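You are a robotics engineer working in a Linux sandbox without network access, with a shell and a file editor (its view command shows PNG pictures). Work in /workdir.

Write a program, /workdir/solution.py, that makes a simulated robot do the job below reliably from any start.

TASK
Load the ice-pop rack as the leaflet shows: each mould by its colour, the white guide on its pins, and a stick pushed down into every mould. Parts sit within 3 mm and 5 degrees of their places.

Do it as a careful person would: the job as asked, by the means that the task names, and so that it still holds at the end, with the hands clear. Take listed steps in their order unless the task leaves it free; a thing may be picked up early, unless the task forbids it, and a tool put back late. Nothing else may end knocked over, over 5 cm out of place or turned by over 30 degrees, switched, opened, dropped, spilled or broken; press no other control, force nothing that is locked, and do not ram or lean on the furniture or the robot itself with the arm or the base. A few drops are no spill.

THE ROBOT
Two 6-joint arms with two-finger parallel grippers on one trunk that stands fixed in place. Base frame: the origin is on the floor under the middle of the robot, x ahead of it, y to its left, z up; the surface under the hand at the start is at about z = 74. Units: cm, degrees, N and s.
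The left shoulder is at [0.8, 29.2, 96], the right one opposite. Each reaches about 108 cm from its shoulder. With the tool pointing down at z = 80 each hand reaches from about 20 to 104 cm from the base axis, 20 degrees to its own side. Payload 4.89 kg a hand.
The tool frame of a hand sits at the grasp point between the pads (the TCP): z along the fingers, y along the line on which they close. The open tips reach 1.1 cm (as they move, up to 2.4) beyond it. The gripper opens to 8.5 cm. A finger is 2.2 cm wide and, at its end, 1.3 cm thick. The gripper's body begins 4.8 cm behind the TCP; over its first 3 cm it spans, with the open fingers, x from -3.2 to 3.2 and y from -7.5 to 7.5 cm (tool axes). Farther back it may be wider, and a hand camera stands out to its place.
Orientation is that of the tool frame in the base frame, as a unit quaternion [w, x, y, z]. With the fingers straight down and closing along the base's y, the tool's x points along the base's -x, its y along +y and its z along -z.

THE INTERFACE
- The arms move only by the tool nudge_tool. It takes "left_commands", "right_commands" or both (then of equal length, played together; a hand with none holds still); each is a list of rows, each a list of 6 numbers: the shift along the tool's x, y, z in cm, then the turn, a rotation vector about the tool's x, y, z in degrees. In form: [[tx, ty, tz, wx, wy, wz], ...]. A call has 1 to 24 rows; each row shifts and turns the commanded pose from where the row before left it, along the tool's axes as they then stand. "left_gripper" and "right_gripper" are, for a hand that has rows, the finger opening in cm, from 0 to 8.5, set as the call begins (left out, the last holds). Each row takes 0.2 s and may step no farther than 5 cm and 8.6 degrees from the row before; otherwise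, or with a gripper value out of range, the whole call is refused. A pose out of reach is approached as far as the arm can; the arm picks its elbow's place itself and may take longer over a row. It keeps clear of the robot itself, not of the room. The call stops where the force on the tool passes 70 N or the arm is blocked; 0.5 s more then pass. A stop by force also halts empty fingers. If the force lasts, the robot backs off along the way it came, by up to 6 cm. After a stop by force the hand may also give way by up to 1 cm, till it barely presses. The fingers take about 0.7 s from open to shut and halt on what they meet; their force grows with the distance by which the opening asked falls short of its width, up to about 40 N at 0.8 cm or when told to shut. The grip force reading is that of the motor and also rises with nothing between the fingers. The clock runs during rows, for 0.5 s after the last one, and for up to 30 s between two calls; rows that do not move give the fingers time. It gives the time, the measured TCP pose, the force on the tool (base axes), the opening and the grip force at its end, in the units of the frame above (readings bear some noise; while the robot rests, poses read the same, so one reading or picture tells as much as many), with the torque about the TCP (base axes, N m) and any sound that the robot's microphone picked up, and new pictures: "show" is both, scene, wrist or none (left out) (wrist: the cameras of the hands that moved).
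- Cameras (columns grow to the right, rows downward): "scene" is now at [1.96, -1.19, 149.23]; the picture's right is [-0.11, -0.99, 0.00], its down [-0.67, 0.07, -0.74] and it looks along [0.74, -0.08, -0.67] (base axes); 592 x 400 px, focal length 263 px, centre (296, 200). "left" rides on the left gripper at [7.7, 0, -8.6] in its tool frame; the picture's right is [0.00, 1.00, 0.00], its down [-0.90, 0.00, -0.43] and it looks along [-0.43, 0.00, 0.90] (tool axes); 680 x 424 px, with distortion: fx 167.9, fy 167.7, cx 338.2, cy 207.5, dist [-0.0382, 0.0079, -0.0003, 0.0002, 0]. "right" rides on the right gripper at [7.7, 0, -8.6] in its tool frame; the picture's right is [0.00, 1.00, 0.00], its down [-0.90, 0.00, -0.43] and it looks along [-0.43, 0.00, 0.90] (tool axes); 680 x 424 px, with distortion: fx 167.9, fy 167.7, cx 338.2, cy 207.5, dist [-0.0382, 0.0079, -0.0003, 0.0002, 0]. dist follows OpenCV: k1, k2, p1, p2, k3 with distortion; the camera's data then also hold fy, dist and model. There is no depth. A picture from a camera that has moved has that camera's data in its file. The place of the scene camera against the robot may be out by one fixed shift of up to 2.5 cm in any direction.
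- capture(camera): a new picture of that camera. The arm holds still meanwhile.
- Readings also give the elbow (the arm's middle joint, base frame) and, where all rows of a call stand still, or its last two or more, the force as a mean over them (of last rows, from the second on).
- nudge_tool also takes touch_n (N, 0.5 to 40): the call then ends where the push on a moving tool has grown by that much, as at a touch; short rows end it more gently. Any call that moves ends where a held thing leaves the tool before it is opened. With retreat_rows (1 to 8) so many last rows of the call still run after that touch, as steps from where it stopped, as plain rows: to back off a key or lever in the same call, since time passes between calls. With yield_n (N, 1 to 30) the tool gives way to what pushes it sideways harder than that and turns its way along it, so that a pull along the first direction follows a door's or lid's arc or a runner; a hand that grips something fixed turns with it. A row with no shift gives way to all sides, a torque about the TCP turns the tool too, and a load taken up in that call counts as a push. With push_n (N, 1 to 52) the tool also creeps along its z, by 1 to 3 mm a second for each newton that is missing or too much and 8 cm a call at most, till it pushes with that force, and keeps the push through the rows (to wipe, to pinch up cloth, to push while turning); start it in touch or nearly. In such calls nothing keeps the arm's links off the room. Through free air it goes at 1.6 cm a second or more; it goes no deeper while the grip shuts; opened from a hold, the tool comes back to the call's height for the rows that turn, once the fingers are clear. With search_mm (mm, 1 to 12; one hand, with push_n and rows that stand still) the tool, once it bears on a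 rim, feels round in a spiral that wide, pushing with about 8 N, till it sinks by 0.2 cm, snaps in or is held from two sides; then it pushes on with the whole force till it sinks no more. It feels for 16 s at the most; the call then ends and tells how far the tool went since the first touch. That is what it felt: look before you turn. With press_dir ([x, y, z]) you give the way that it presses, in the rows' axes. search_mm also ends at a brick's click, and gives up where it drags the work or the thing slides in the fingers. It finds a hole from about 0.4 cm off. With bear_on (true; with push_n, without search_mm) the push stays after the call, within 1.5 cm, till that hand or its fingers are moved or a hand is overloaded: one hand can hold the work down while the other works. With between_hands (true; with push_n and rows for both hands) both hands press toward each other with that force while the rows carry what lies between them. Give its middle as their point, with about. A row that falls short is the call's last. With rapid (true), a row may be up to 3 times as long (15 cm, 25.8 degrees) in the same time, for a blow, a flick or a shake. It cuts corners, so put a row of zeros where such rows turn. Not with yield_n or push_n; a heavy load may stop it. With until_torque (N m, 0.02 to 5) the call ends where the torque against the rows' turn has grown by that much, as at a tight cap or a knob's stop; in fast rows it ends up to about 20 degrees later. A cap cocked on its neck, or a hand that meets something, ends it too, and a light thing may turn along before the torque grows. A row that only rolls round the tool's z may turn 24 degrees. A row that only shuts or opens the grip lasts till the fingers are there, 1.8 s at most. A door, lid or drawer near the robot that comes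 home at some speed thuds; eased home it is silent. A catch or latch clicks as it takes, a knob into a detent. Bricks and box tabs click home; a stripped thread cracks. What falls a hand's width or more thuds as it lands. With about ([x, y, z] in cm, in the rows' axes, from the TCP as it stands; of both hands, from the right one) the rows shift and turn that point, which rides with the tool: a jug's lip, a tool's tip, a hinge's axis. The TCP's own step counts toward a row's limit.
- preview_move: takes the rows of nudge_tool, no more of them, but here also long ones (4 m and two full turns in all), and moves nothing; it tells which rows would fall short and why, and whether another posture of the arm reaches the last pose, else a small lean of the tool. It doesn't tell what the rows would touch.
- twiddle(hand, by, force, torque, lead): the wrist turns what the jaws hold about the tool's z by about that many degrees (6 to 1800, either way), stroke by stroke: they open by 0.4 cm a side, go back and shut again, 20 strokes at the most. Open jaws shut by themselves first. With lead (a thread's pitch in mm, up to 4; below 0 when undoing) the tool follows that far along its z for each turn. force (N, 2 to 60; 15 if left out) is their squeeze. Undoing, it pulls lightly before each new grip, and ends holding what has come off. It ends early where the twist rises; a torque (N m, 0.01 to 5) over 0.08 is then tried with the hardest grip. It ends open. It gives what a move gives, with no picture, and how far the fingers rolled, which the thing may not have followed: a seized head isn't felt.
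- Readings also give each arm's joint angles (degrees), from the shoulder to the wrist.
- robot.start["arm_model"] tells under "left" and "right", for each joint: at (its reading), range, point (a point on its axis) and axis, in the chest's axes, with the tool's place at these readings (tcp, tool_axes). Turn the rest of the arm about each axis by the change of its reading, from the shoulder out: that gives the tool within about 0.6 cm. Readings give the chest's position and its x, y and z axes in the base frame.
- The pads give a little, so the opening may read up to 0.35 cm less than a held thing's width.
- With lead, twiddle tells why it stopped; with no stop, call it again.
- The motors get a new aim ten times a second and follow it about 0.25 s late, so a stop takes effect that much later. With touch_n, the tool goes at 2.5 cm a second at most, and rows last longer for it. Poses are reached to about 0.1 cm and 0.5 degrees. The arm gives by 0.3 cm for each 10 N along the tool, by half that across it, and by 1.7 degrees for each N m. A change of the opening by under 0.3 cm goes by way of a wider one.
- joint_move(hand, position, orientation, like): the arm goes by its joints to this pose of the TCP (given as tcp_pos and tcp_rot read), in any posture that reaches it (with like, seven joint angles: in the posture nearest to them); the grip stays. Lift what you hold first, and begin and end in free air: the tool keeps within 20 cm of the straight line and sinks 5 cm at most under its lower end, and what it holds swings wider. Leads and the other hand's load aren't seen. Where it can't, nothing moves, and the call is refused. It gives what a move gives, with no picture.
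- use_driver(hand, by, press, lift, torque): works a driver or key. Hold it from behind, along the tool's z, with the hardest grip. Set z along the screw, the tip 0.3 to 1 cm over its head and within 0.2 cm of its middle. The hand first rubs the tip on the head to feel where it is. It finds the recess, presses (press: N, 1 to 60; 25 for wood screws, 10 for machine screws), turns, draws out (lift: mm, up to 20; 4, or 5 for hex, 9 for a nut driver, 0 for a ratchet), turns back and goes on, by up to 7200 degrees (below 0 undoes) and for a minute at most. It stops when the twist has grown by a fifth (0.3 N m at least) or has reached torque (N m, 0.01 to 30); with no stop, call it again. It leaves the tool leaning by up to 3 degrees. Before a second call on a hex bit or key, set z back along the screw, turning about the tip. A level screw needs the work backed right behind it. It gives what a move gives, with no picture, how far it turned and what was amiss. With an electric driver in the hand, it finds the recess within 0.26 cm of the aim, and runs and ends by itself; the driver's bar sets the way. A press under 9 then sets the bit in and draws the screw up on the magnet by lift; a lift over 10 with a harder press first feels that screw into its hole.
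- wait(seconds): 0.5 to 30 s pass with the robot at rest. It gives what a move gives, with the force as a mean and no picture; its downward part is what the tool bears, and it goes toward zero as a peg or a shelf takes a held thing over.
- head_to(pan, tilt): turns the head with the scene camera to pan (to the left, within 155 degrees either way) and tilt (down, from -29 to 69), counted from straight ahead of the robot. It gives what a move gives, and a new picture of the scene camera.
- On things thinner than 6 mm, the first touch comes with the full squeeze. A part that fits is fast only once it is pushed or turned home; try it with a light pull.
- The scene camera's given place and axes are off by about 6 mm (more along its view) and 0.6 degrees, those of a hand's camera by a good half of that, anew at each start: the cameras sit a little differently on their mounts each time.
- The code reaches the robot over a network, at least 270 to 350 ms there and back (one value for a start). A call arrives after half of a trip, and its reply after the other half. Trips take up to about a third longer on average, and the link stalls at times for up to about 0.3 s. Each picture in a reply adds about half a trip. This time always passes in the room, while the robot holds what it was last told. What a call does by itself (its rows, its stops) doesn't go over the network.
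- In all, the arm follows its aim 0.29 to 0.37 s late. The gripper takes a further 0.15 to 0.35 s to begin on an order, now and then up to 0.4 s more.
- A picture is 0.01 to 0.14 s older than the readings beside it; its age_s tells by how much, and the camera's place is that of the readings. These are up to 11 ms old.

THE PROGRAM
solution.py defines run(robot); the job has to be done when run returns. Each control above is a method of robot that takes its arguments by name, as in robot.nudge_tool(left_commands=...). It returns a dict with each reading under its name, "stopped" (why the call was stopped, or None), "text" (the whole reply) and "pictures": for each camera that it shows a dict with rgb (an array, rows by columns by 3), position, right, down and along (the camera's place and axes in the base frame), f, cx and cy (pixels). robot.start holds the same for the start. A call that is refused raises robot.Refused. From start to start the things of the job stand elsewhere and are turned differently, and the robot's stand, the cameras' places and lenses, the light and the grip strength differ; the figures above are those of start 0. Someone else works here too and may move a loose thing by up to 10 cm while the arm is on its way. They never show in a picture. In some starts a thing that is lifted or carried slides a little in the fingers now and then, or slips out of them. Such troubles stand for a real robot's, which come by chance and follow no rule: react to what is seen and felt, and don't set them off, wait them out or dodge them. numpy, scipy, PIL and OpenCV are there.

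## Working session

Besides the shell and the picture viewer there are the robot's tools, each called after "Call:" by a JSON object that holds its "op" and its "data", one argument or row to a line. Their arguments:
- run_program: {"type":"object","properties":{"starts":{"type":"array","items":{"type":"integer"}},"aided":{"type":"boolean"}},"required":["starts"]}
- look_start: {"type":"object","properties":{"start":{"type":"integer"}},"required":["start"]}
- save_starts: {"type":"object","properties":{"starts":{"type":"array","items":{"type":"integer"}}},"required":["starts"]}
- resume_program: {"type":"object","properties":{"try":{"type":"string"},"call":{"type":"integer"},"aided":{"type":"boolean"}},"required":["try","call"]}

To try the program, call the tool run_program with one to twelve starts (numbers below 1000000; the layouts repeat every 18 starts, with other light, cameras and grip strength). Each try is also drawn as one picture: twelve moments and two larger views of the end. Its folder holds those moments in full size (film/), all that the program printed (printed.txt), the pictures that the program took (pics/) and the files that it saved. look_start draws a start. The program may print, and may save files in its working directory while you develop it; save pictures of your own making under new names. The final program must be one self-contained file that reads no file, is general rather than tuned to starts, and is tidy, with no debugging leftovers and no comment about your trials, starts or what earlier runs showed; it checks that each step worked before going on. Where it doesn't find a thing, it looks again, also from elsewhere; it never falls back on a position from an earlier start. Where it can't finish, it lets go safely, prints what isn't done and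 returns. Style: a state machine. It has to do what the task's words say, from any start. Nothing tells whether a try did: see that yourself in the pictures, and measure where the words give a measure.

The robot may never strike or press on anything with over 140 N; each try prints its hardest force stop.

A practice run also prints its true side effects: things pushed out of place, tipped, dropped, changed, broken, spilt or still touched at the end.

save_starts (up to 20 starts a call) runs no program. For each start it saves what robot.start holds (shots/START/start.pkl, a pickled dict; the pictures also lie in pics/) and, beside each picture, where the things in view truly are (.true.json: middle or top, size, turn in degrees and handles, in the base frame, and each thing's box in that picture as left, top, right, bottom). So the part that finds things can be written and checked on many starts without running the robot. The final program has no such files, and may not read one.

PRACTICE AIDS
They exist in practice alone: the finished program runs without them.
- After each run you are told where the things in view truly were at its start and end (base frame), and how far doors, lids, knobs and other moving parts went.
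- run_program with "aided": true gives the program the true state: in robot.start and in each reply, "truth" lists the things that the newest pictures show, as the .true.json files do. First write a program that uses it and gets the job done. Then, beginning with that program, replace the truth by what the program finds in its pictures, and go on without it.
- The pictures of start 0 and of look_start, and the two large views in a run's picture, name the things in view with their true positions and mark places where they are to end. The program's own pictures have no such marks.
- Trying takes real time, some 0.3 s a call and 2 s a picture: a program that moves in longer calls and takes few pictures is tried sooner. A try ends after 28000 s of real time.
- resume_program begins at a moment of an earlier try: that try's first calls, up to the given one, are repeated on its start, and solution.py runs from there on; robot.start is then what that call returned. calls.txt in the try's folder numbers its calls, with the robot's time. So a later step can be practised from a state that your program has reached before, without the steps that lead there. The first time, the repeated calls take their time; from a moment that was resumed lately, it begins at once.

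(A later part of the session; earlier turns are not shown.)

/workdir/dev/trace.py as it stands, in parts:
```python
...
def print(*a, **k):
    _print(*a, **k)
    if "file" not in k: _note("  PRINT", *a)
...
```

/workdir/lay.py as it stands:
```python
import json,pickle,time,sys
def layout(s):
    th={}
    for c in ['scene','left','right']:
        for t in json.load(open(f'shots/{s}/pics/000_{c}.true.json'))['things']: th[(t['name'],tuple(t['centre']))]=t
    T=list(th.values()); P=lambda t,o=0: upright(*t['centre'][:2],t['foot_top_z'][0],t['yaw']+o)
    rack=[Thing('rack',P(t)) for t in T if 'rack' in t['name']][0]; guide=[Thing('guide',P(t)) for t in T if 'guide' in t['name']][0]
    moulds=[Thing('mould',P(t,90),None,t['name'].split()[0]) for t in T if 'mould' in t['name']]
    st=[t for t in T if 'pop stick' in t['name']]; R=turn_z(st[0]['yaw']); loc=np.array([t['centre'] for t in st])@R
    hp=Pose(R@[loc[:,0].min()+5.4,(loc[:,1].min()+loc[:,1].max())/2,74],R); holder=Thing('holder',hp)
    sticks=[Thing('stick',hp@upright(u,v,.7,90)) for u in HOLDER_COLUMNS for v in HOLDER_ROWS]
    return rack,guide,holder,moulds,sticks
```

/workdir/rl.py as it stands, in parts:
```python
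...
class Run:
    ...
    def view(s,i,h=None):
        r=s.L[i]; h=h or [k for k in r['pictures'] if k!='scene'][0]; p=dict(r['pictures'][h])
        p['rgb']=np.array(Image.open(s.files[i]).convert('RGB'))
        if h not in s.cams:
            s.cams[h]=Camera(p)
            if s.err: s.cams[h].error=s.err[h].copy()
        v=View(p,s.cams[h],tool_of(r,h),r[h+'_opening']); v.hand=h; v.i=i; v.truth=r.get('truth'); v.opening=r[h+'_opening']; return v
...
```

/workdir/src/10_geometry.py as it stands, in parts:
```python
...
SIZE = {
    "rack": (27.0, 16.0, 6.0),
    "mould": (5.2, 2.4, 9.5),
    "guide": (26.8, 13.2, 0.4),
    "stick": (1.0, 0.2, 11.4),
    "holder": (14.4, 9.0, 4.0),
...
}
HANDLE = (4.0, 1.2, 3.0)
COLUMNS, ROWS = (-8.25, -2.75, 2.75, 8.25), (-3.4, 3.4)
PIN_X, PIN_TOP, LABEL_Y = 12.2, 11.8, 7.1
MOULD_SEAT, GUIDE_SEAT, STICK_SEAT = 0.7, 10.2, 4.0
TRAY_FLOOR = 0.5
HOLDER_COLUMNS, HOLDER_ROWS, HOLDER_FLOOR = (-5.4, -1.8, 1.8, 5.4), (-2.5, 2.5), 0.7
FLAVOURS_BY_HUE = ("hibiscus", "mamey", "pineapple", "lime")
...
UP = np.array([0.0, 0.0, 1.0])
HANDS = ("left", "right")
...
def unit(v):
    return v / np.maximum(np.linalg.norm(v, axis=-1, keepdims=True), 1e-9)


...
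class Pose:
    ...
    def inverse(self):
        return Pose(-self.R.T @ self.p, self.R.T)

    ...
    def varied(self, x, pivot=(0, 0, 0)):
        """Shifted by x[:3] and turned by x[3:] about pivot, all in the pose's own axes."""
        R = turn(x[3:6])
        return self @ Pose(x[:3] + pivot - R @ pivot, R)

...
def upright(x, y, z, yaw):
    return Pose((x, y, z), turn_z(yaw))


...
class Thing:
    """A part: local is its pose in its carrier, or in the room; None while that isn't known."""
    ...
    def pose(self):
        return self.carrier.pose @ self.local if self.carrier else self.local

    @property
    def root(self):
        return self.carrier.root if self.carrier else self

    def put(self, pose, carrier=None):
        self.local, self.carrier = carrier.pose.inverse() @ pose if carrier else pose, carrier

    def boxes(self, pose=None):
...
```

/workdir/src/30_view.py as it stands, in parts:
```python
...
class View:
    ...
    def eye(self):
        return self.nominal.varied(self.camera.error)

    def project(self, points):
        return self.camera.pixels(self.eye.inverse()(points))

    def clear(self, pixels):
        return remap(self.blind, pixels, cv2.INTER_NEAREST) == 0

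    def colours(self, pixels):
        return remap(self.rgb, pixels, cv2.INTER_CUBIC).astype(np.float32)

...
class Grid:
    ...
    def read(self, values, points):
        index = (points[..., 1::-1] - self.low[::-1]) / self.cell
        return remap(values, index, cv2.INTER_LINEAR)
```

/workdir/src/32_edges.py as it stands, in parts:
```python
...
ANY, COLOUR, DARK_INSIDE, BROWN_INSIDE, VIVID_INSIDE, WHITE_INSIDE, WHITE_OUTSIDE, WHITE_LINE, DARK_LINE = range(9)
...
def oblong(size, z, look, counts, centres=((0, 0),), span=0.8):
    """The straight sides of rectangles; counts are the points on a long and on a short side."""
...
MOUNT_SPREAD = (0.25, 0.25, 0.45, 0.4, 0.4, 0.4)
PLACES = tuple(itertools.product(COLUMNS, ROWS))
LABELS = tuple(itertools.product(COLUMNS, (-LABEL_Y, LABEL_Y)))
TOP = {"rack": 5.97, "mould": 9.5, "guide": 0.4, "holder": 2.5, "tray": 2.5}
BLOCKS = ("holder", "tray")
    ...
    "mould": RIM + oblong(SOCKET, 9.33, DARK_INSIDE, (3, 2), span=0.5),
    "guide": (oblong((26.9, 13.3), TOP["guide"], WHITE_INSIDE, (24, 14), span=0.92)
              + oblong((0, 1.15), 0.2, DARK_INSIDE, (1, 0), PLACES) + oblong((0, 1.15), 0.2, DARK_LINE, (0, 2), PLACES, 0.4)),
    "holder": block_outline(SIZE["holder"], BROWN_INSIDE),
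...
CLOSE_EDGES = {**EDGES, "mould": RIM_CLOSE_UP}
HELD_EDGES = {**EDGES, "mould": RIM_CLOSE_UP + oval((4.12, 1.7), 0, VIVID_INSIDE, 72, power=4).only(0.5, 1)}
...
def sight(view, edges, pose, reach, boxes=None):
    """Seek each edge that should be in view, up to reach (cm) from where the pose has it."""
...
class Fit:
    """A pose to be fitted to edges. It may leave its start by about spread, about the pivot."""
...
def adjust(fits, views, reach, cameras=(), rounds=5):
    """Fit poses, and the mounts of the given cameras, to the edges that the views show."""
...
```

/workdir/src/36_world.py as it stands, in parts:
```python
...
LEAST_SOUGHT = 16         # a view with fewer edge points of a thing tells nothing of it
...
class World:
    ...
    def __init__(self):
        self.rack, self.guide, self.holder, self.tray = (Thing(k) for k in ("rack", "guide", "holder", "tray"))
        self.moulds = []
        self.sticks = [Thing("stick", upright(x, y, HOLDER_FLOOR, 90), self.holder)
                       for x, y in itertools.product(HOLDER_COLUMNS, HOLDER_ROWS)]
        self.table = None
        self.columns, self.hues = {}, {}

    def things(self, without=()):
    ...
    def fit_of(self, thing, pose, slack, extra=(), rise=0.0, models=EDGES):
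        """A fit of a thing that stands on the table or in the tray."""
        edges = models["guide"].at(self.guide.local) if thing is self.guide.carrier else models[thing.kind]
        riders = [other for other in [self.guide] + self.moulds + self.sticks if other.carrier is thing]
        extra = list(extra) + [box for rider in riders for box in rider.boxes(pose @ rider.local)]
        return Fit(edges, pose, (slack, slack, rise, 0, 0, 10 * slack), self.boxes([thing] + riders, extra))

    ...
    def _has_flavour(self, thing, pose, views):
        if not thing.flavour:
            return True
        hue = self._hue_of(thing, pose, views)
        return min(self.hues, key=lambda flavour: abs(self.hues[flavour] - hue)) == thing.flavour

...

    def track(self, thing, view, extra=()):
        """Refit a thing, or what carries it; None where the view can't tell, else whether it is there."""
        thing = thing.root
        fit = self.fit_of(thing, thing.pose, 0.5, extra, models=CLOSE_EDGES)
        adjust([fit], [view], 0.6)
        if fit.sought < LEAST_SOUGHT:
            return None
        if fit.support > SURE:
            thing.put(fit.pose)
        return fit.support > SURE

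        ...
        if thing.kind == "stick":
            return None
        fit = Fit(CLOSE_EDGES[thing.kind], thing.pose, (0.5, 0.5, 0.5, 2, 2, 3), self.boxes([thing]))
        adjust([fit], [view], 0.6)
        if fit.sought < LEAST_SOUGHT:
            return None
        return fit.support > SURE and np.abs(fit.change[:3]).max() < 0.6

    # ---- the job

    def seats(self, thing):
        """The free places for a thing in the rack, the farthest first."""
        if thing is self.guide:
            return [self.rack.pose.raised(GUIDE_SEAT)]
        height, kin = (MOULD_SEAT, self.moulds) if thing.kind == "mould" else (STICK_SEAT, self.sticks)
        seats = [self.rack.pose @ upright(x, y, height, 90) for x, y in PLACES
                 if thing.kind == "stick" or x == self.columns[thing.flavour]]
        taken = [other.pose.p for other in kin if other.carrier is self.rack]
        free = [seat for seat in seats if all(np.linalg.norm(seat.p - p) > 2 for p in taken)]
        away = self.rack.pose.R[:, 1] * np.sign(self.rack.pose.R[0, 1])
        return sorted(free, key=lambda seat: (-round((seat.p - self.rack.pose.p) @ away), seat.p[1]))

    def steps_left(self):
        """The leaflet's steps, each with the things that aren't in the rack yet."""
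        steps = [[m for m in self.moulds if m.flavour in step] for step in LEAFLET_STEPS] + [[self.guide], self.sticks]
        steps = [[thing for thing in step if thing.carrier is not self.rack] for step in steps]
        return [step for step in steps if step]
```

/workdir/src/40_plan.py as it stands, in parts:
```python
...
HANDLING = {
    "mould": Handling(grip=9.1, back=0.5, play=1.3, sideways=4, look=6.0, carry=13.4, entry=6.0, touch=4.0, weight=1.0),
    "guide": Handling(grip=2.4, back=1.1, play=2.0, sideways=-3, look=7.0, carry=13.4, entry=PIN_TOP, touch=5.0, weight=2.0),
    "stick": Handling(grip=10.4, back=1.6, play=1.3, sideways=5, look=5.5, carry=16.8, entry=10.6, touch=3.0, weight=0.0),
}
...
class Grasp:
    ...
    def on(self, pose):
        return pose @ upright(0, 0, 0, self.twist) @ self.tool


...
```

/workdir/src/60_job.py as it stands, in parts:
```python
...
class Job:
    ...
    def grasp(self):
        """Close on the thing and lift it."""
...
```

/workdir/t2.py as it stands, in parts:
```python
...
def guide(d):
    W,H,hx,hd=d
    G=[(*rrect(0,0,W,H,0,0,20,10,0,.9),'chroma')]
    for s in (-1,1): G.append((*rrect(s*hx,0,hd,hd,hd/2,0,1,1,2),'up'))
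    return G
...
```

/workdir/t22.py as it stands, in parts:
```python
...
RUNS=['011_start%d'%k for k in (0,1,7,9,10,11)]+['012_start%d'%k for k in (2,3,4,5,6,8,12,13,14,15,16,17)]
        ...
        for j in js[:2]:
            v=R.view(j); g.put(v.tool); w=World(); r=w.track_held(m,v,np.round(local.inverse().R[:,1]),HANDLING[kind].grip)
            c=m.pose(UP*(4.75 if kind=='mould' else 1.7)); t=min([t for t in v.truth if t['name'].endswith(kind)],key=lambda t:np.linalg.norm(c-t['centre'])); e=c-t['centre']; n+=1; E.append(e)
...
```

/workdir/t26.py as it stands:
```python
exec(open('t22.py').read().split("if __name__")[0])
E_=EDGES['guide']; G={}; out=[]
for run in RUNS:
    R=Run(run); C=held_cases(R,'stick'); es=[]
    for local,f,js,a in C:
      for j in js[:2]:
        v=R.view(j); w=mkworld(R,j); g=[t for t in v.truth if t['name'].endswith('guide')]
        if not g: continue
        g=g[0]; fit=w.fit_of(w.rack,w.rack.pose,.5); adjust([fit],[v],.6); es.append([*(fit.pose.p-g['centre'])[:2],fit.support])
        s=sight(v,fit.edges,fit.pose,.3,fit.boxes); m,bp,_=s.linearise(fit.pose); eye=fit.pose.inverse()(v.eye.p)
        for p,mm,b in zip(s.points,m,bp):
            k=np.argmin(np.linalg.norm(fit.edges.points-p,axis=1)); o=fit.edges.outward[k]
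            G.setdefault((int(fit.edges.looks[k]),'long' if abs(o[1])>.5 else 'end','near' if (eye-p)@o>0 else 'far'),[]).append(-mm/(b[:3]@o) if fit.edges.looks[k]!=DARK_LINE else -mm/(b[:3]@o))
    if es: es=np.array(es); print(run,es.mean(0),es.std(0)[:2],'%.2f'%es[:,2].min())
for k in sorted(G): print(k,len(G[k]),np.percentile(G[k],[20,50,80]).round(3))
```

View /tmp/a.png

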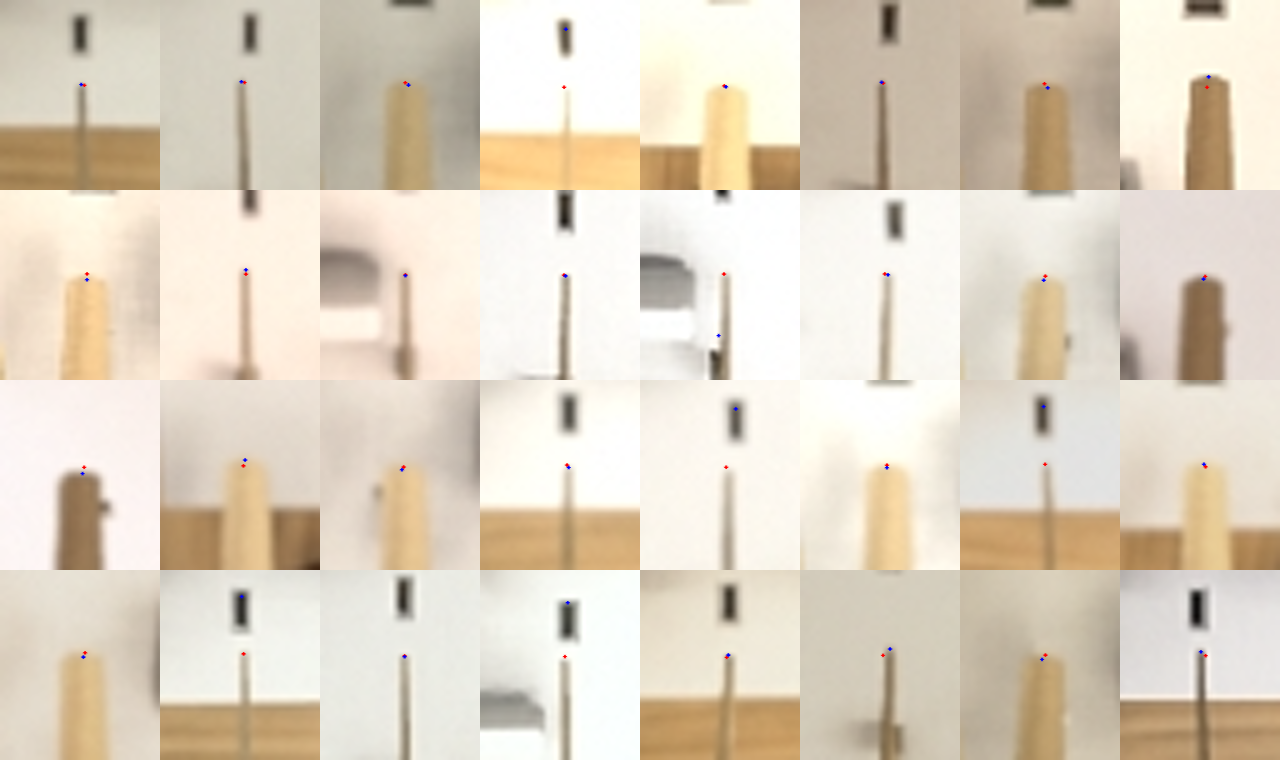

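```bash
cd /workdir && grep -h "press True" runs/012_start*/trace.txt | sed 's/.*->//' | awk '{print $1}' | python3 -c "
import sys,numpy as np
a=np.array(sys.stdin.read().split(),float)
for lo,hi in((-1,.3),(.3,2),(3,5),(5,7),(9.5,10.5),(10.5,11.3),(11.3,13)):
    b=a[(a>lo)&(a<hi)]; print(lo,hi,len(b),np.percentile(b,[0,10,50,90,100]).round(2) if len(b) else '')"; grep -h "press" runs/012_start{4,8}/trace.txt | cut -c1-120 | tail -32
```

```text
-1 0.3 5 [0.   0.02 0.07 0.12 0.13]
0.3 2 89 [0.48 0.56 0.63 0.72 0.81]
3 5 72 [3.86 3.97 3.99 4.01 4.27]
5 7 2 [5.88 5.88 5.9  5.91 5.91]
9.5 10.5 9 [10.3  10.32 10.32 10.36 10.37]
10.5 11.3 20 [10.77 10.78 10.8  10.82 10.84]
11.3 13 20 [11.74 11.76 11.82 11.98 11.99]
[270 779]   press True 3.98->3.97 [-2.6 -0.3  2.8] [-3.7 -0.6  7. ]
[289 828]   press False 10.67->9.96 [0.1 0.1 0. ] [ 0.1  0.4 -0.4] [ 0.1  0.4 -0.1] [ 0.2 -0.  -0.3]
[291 835]   press True 4.03->4.02 [-1.1  0.5  4. ]
[307 879]   press True 10.79->10.78 [-0.  -0.1  4.6]
[312 889]   press True 10.78->10.80 [0.4 0.1 3.6]
[317 898]   press True 10.82->10.79 [ 0.7 -0.3  3.9]
[323 909]   press True 10.79->10.78 [-0.5 -0.4  2.1] [-0.3 -0.6  5.9]
[328 918]   press True 10.79->10.78 [-0.2 -0.   4. ]
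[333 928]   press True 10.77->10.80 [-0.4 -0.3  4.1]
[338 937]   press True 10.81->10.79 [ 0.4 -0.3  4.2]
[343 946]   press True 10.81->10.80 [-0.4 -0.3  4.2]
[350 964]   press True 3.99->3.98 [-0.2 -0.4  2.5] [-0.6 -0.4  6.6]
[369 1014]   press True 3.98->3.97 [-0.4 -0.3  2.2] [-3.6 -3.4  7.2] [-1.  -0.3  8.9]
[31 112]   press True 0.74->0.74 [ 0.  -0.3  3.4] [-0.6 -0.5  5.2]
[49 163]   press True 0.71->0.71 [-1.5  0.9  4.1]
[68 217]   press True 0.70->0.68 [-0.4 -0.1  3.2] [ 0.1 -0.   6.7]
[87 270]   press True 0.60->0.59 [-0.2  0.   2.9] [-1.   0.4  6.4]
[106 323]   press True 0.70->0.69 [-0.1  0.1  3.1] [-0.6 -0.   5.1]
[124 371]   press True 0.66->0.65 [-0.4  0.1  3.4] [-1.6  0.2  7.5]
[142 419]   press True 0.64->0.64 [-0.5 -0.2  3.4] [-0.6  0.   5.8]
[161 475]   press True 0.65->0.64 [-0.4  0.4  3.7] [-0.5  0.9  5.3]
[181 528]   press False 10.79->10.35 [-0.3  0.1  0. ] [-0.1 -0.2  0.5] [-0.1 -0.   0.3] [-0.4  0.4  4.4]
[183 531]   press True 10.35->10.35 [-0.1 -0.4  5.1]
[201 578]   press True 4.01->4.00 [-0.5 -0.3  2.5] [-0.9  0.   6.5]
[220 623]   press False 10.57->10.00 [ 0.1 -0.8  0. ] [ 0.  -0.2  0.1] [ 0.4 -0.7 -0.2] [-0.1 -0.4  0.3]
[223 632]   press True 4.01->4.00 [-0.9 -2.6  3.9] [ 0.6 -1.1  5.7]
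[241 680]   press True 4.01->4.00 [-0.2 -0.1  2.5] [-0.3 -0.2  4.4]
[258 725]   press True 4.00->4.00 [-0.4  0.1  3. ]
[276 772]   press True 4.04->4.01 [-0.2 -0.4  2.5] [-0.5 -0.4  5.6]
[293 816]   press True 3.99->3.98 [-0.6  0.5  3.9]
[311 864]   press True 3.99->3.98 [-0.3  0.2  2.6] [-0.9  0.4  6.9]
[330 919]   press True 4.01->4.00 [2.2 0.4 3.6]
```

```bash
cd /workdir && python3 - <<'E'
import re
def sub(p,a,b,n=1):
    s=open(p).read(); assert a in s,(p,a); open(p,'w').write(s.replace(a,b))
G='src/10_geometry.py'
sub(G,'"guide": (26.8, 13.2, 0.4)','"guide": (26.8, 13.2, 0.6)'); sub(G,'HANDLE = (4.0, 1.2, 3.0)','HANDLE = (4.0, 1.2, 2.8)')
sub(G,'''        return self.carrier.pose @ self.local if self.carrier else self.local
''','''        return self.carrier.pose @ self.local if self.carrier and self.root.local else self.root.local
''')
Ed='src/32_edges.py'
sub(Ed,'"guide": 0.4, "holder"','"guide": 0.6, "holder"')
sub(Ed,'oblong((0, 1.15), 0.2, DARK_INSIDE, (1, 0), PLACES) + oblong((0, 1.15), 0.2, DARK_LINE','oblong((0, 1.2), 0.35, DARK_INSIDE, (1, 0), PLACES) + oblong((0, 1.2), 0.35, DARK_LINE')
E
python3 t22.py guide; python3 t26.py | tail -23; python3 - <<'E'
import os; os.chdir('/workdir')
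exec(open('t22.py').read().split("if __name__")[0])
O={}
for run in RUNS:
    R=Run(run); on=None
    for r in R.L:
        kw=r['call'][1]
        for h in HANDS:
            if kw.get(h+'_gripper')==0.0: on=(h,round(r[h+'_opening']*2+.2)/2)
            elif kw.get(h+'_gripper') and on and on[0]==h: on=None
        if on: O.setdefault(on[1],[]).append(r[on[0]+'_opening'])
for k in sorted(O): print(k,np.unique(np.round(O[k],2))[:14],max(O[k]))
print([r['stopped'] for r in Run('012_start12').L if r.get('stopped') and 'left the' in r['stopped']])
E
```

```text
012_start3 25  False [ 0.05 -0.04 -0.  ] 0.1 0 7.0
012_start3 27  False [ 0.06 -0.05  0.03] 0.1 0 7.0
012_start14 193  False [-0.04  0.03 -0.08] 0.4 1 -6.6
012_start14 195  False [-0.04  0.01  0.01] 0.1 0 -6.3
36 [0.06 0.06 0.04] [ 0.02  0.   -0.09] 24.27845549583435
011_start0 [ 0.01 -0.07  0.95] [0.03 0.05] 0.83
011_start1 [-0.    0.11  0.96] [0.02 0.04] 0.87
011_start7 [ 0.05 -0.01  0.96] [0.04 0.05] 0.78
011_start9 [-0.07 -0.09  0.93] [0.03 0.06] 0.76
011_start10 [ 0.02 -0.03  0.97] [0.07 0.04] 0.87
011_start11 [-0.    0.07  0.96] [0.05 0.03] 0.87
012_start2 [-0.03  0.06  0.96] [0.03 0.05] 0.84
012_start3 [0.05 0.05 0.91] [0.03 0.06] 0.81
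012_start4 [-0.03 -0.04  0.92] [0.02 0.06] 0.79
012_start5 [0.06 0.05 0.95] [0.03 0.03] 0.88
012_start6 [-0.06  0.05  0.92] [0.04 0.04] 0.82
012_start8 [0.04 0.03 0.98] [0.03 0.03] 0.95
012_start13 [-0.05  0.08  0.95] [0.05 0.03] 0.88
012_start15 [-0.04 -0.03  0.88] [0.05 0.1 ] 0.65
012_start16 [-0.04  0.07  0.93] [0.04 0.04] 0.86
(2, 'long', 'far') 1624 [-0.04  0.    0.11]
(2, 'long', 'near') 1402 [-0.03  0.01  0.04]
(5, 'end', 'far') 5403 [-0.09 -0.06 -0.02]
(5, 'end', 'near') 277 [-0.02  0.    0.02]
(5, 'long', 'far') 8768 [-0.09 -0.05 -0.03]
(5, 'long', 'near') 1284 [-0.02 -0.    0.02]
(8, 'end', 'far') 2400 [-0.03 -0.    0.02]
(8, 'end', 'near') 2932 [-0.02 -0.    0.01]
0.0 [0.15] 0.15
0.5 [0.16 0.17 0.18 0.19 0.2  0.21 0.22 0.23] 0.23
1.0 [0.   0.97 0.98 0.99 1.   1.01 1.02 1.03 1.04] 1.04
2.5 [0.   0.02 2.29 2.3  2.31 2.32 2.33 2.34 2.35 2.36 2.37 2.38 2.39 2.4 ] 2.4
3.0 [2.31 2.71 2.83] 2.83
4.0 [3.98 3.99 4.   4.01 4.02 4.08 4.13] 4.13
5.5 [5.16] 5.16
['stopped in row 12 (right hand): the held thing left the tool; the commanded pose is now the measured one']
```

```bash
cd /workdir && cp -r src /tmp/src_v1 && cp -r src dev/src_v1 && sed -i 's/oblong((26.9, 13.3), TOP/oblong(SIZE["guide"], TOP/' src/32_edges.py && cat > src/35_sticks.py <<'E'

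# -------------------------------------------------------------------------------- sticks

def tip_offset(view, pose, pad_axis):
    """How far the tip of a held stick shows from where its pose has it, across the line of sight.

    The tip has to stand against the bare white of the guide. None where it doesn't show.
    """
    width, step = np.abs(pad_axis) @ SIZE["stick"], 0.04
    radius = (sum(SIZE["stick"][:2]) - width) / 2
    sight_line = unit(pose(radius * UP) - view.eye.p)
    side = pose.R @ pad_axis
    side = unit(side - sight_line * (side @ sight_line))
    up = np.cross(sight_line, side)
    up *= np.sign(up @ pose.R[:, 2])
    ups, sides = np.arange(-2.0, 2.4, step), np.arange(-1.6, 1.6 + step / 2, step)
    pixels = view.project(pose(radius * UP) + (ups[:, None, None] - radius) * up + sides[:, None] * side)
    darkness = -np.log(view.colours(pixels)[..., 2] + 20)
    band, flank = max(3, round(width / step)), round((width / 2 + 0.25) / step)
    middle, beside = (ndimage.uniform_filter1d(darkness, size, axis=1) for size in (band, 4))
    ridge = middle - np.maximum(np.roll(beside, flank, 1), np.roll(beside, -flank, 1))
    total = np.cumsum(ridge * view.clear(pixels), 0)
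    body, first, before, beyond = ((np.roll(total, -n, 0) - total) / n for n in (22, 8, -8, -12))
    score = (np.minimum(body, body - beyond) + (first - before) / 2) * (np.abs(ups) < 1.45)[:, None] * (np.abs(sides) < 0.5)
    i, j = np.unravel_index(score.argmax(), score.shape)
    return (ups[i] + step / 2) * up + sides[j] * side if score[i, j] > 0.15 else None
E
python3 - <<'E'
def sub(p,a,b):
    s=open(p).read(); assert a in s,(p,a); open(p,'w').write(s.replace(a,b))
def cut(p,a,b,new):
    s=open(p).read(); i=s.index(a); j=s.index(b,i) if b else len(s); open(p,'w').write(s[:i]+new+s[j:])
W='src/36_world.py'
cut(W,'    def track(self','    # ---- the job','''    def forget(self, thing):
        self.missing[thing] = thing.pose
        thing.put(None)

    def track(self, thing, view):
        """Refit a thing, or what carries it; None where the view can't tell, else whether it is there."""
        thing = thing.root
        fit = self.fit_of(thing, thing.pose, 0.5, models=CLOSE_EDGES)
        adjust([fit], [view], 0.6)
        if fit.sought < max(LEAST_SOUGHT, len(fit.edges.points) / 4):
            return None
        there = fit.support > 0.5 and self._has_flavour(thing, fit.pose, [view])
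        if there:
            thing.put(fit.pose)
        return there

    def track_held(self, thing, view, grasp):
        """Refit a mould or the guide between the pads, where it may slide and swing."""
        across = np.abs(grasp.tool.R[:, 1]) > 0.7
        spread, pivot = np.r_[np.where(across, 0.1, 0.5), np.where(across, 4.0, 0.7)], grasp.grip * UP

        def best(pose, shifts, turns):
            fits = [Fit(HELD_EDGES[thing.kind], pose.varied(np.r_[shift, angles], pivot), spread, pivot=pivot)
                    for shift in shifts for angles in turns]
            for each in fits:
                adjust([each], [view], 0.3, rounds=3)
            return max(fits, key=lambda each: each.support * each.sought ** 0.3)

        still = [np.zeros(3)]
        slides = [a * np.cross(across, UP) - b * UP for a in np.linspace(-0.8, 0.8, 5) for b in np.linspace(-0.8, 2.4, 9)]
        swings = [a * across for a in range(-21, 22, 3)] + [a * UP for a in range(-8, 9, 2)]
        fit = other = best(thing.pose, still, still)
        for shifts, turns in ((slides, still), (still, swings), (slides, still)):
            if other.support < 0.88:
                other = best(thing.pose if other.support < 0.4 else other.pose, shifts, turns)
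                fit = other if other.support > fit.support + 0.06 else fit
        if fit.support > 0.55:
            thing.put(fit.pose, thing.carrier)
        return fit.support > 0.55

    def stands(self, thing, view):
        """Whether a thing that was just put down is upright in its place; None where the view can't tell."""
        if thing.kind == "stick":
            return None
        fit = Fit(CLOSE_EDGES[thing.kind], thing.pose, (0.5, 0.5, 0.5, 2, 2, 3), self.boxes([thing]))
        adjust([fit], [view], 0.6)
        if fit.sought < LEAST_SOUGHT:
            return None
        return fit.support > 0.5 and np.abs(fit.change[:3]).max() < 0.7

''')
sub(W,"        self.table = None\n","        self.table = None\n        self.missing = {}\n")
cut(W,'    def seats(self','    def steps_left','''    def seats(self, thing, carrier):
        """The free places for a thing in the rack or the holder, the farthest first."""
        if thing is self.guide:
            return [Thing("seat", upright(0, 0, GUIDE_SEAT, 0), carrier)]
        height, kin = (MOULD_SEAT, self.moulds) if thing.kind == "mould" else (STICK_SEAT, self.sticks)
        places, height = (HOLDER_PLACES, HOLDER_FLOOR) if carrier is self.holder else (PLACES, height)
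        taken = [other.local.p for other in kin if other.carrier is carrier]
        seats = [Thing("seat", upright(x, y, height, 90), carrier) for x, y in places
                 if all(np.linalg.norm(p[:2] - (x, y)) > 2 for p in taken)
                 and (thing.kind == "stick" or x == self.columns[thing.flavour])]
        return sorted(seats, key=lambda seat: (-seat.local.p[1] * carrier.pose.R[0, 1], seat.pose.p[1]))

''')
sub(W,'''        self.sticks = [Thing("stick", upright(x, y, HOLDER_FLOOR, 90), self.holder)
                       for x, y in itertools.product(HOLDER_COLUMNS, HOLDER_ROWS)]
''','''        self.sticks = [Thing("stick", upright(x, y, HOLDER_FLOOR, 90), self.holder) for x, y in HOLDER_PLACES]
''')
G='src/10_geometry.py'
sub(G,'''COLUMNS, ROWS = (-8.25, -2.75, 2.75, 8.25), (-3.4, 3.4)
''','''COLUMNS, ROWS = (-8.25, -2.75, 2.75, 8.25), (-3.4, 3.4)
PLACES = tuple(itertools.product(COLUMNS, ROWS))
''')
sub(G,'HOLDER_COLUMNS, HOLDER_ROWS, HOLDER_FLOOR = (-5.4, -1.8, 1.8, 5.4), (-2.5, 2.5), 0.7','HOLDER_PLACES, HOLDER_FLOOR = tuple(itertools.product((-5.4, -1.8, 1.8, 5.4), (-2.5, 2.5))), 0.7')
sub('src/32_edges.py','PLACES = tuple(itertools.product(COLUMNS, ROWS))\n','')
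sub('lay.py','for u in HOLDER_COLUMNS for v in HOLDER_ROWS','for u,v in HOLDER_PLACES')
sub('t22.py',"r=w.track_held(m,v,np.round(local.inverse().R[:,1]),HANDLING[kind].grip)","r=w.track_held(m,v,type('G',(),dict(tool=local.inverse(),grip=HANDLING[kind].grip)))")
E
python3 t22.py mould; python3 t22.py guide
```

```text
288 [0.07 0.07 0.06] [-0.03  0.01 -0.05] 84.38757872581482
011_start10 185  True [-0.27  0.12 -0.02] 0.7 0 0.0
011_start10 187  True [-0.27  0.13 -0.01] 0.7 0 -0.0
36 [0.07 0.07 0.03] [-0.02  0.01 -0.05] 47.715296268463135
```

```bash
cd /workdir && ls -la . src dev && wc -l src/*.py
```

```text
.:
total 276
drwxr-xr-x  8 agent agent  4096 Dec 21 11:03 .
drwxr-xr-x 22 root  root   4096 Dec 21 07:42 ..
-rwxr-xr-x  1 agent agent   205 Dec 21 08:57 build.sh
drwxr-xr-x  3 agent agent  4096 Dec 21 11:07 dev
-rw-r--r--  1 agent agent  3897 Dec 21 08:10 dev.py
-rw-r--r--  1 agent agent   570 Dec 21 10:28 ev.py
-rw-r--r--  1 agent agent  3326 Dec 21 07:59 explore1.py
-rw-r--r--  1 agent agent   780 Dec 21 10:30 jumps.py
-rw-r--r--  1 agent agent   875 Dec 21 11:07 lay.py
-rw-r--r--  1 agent agent  1281 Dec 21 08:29 load.py
-rw-r--r--  1 agent agent   757 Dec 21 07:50 lt.py
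drwxr-xr-x  2 agent agent  4096 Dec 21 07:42 pics
-rw-r--r--  1 agent agent  3368 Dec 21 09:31 rl.py
drwxr-xr-x 46 agent agent  4096 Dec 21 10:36 runs
-rw-r--r--  1 agent agent   669 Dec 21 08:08 sh.py
drwxr-xr-x 20 agent agent  4096 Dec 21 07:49 shots
-rw-r--r--  1 agent agent  1042 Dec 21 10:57 slides.py
-rw-r--r--  1 agent agent 75141 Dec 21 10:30 solution.py
drwxr-xr-x  2 agent agent  4096 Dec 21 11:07 src
drwxr-xr-x  3 agent agent  4096 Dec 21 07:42 start0
-rw-r--r--  1 agent agent   410 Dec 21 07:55 t1.py
-rw-r--r--  1 agent agent   420 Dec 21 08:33 t10.py
-rw-r--r--  1 agent agent   889 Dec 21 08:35 t11.py
-rw-r--r--  1 agent agent   918 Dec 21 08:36 t12.py
-rw-r--r--  1 agent agent  1703 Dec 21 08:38 t13.py
-rw-r--r--  1 agent agent  1198 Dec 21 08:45 t14.py
-rw-r--r--  1 agent agent   964 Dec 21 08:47 t15.py
-rw-r--r--  1 agent agent   995 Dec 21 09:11 t16.py
-rw-r--r--  1 agent agent   878 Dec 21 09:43 t17.py
-rw-r--r--  1 agent agent   715 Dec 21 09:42 t18.py
-rw-r--r--  1 agent agent   949 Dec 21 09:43 t19.py
-rw-r--r--  1 agent agent  1796 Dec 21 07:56 t2.py
-rw-r--r--  1 agent agent   817 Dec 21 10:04 t20.py
-rw-r--r--  1 agent agent  1229 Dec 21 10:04 t21.py
-rw-r--r--  1 agent agent  1704 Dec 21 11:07 t22.py
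-rw-r--r--  1 agent agent   669 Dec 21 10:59 t23.py
-rw-r--r--  1 agent agent   728 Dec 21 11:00 t24.py
-rw-r--r--  1 agent agent   191 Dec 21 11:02 t25.py
-rw-r--r--  1 agent agent  1053 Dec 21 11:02 t26.py
-rw-r--r--  1 agent agent  1130 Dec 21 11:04 t27.py
-rw-r--r--  1 agent agent  1366 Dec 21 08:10 t3.py
-rw-r--r--  1 agent agent   740 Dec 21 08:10 t4.py
-rw-r--r--  1 agent agent   562 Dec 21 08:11 t5.py
-rw-r--r--  1 agent agent   908 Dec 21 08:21 t6.py
-rw-r--r--  1 agent agent   247 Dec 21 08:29 t7.py
-rw-r--r--  1 agent agent  1800 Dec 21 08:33 t8.py
-rw-r--r--  1 agent agent   990 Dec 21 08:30 t9.py
-rw-r--r--  1 agent agent  1525 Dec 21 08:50 tplan.py
-rw-r--r--  1 agent agent   605 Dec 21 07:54 up.py
-rw-r--r--  1 agent agent  2119 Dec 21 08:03 xlib.py

dev:
total 28
drwxr-xr-x 3 agent agent 4096 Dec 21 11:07 .
drwxr-xr-x 8 agent agent 4096 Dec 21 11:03 ..
-rw-r--r-- 1 agent agent 1504 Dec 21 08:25 collect.py
-rw-r--r-- 1 agent agent  844 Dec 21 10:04 mould_outline.txt
-rw-r--r-- 1 agent agent  797 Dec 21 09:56 probe.py
drwxr-xr-x 2 agent agent 4096 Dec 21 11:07 src_v1
-rw-r--r-- 1 agent agent 3901 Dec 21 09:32 trace.py

src:
total 104
drwxr-xr-x 2 agent agent  4096 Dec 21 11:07 .
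drwxr-xr-x 8 agent agent  4096 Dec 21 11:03 ..
-rw-r--r-- 1 agent agent  6134 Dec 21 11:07 10_geometry.py
-rw-r--r-- 1 agent agent  4698 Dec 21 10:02 20_arm.py
-rw-r--r-- 1 agent agent  3890 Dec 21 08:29 30_view.py
-rw-r--r-- 1 agent agent 13963 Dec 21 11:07 32_edges.py
-rw-r--r-- 1 agent agent  2149 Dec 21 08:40 34_table.py
-rw-r--r-- 1 agent agent  1575 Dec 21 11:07 35_sticks.py
-rw-r--r-- 1 agent agent 10115 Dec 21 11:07 36_world.py
-rw-r--r-- 1 agent agent 12897 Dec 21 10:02 40_plan.py
-rw-r--r-- 1 agent agent  3174 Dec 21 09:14 50_rig.py
-rw-r--r-- 1 agent agent  2520 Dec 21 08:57 52_body.py
-rw-r--r-- 1 agent agent 12340 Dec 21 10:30 60_job.py
  191 src/10_geometry.py
   93 src/20_arm.py
   91 src/30_view.py
  274 src/32_edges.py
   43 src/34_table.py
   26 src/35_sticks.py
  183 src/36_world.py
  257 src/40_plan.py
   69 src/50_rig.py
   50 src/52_body.py
  273 src/60_job.py
 1550 total
```

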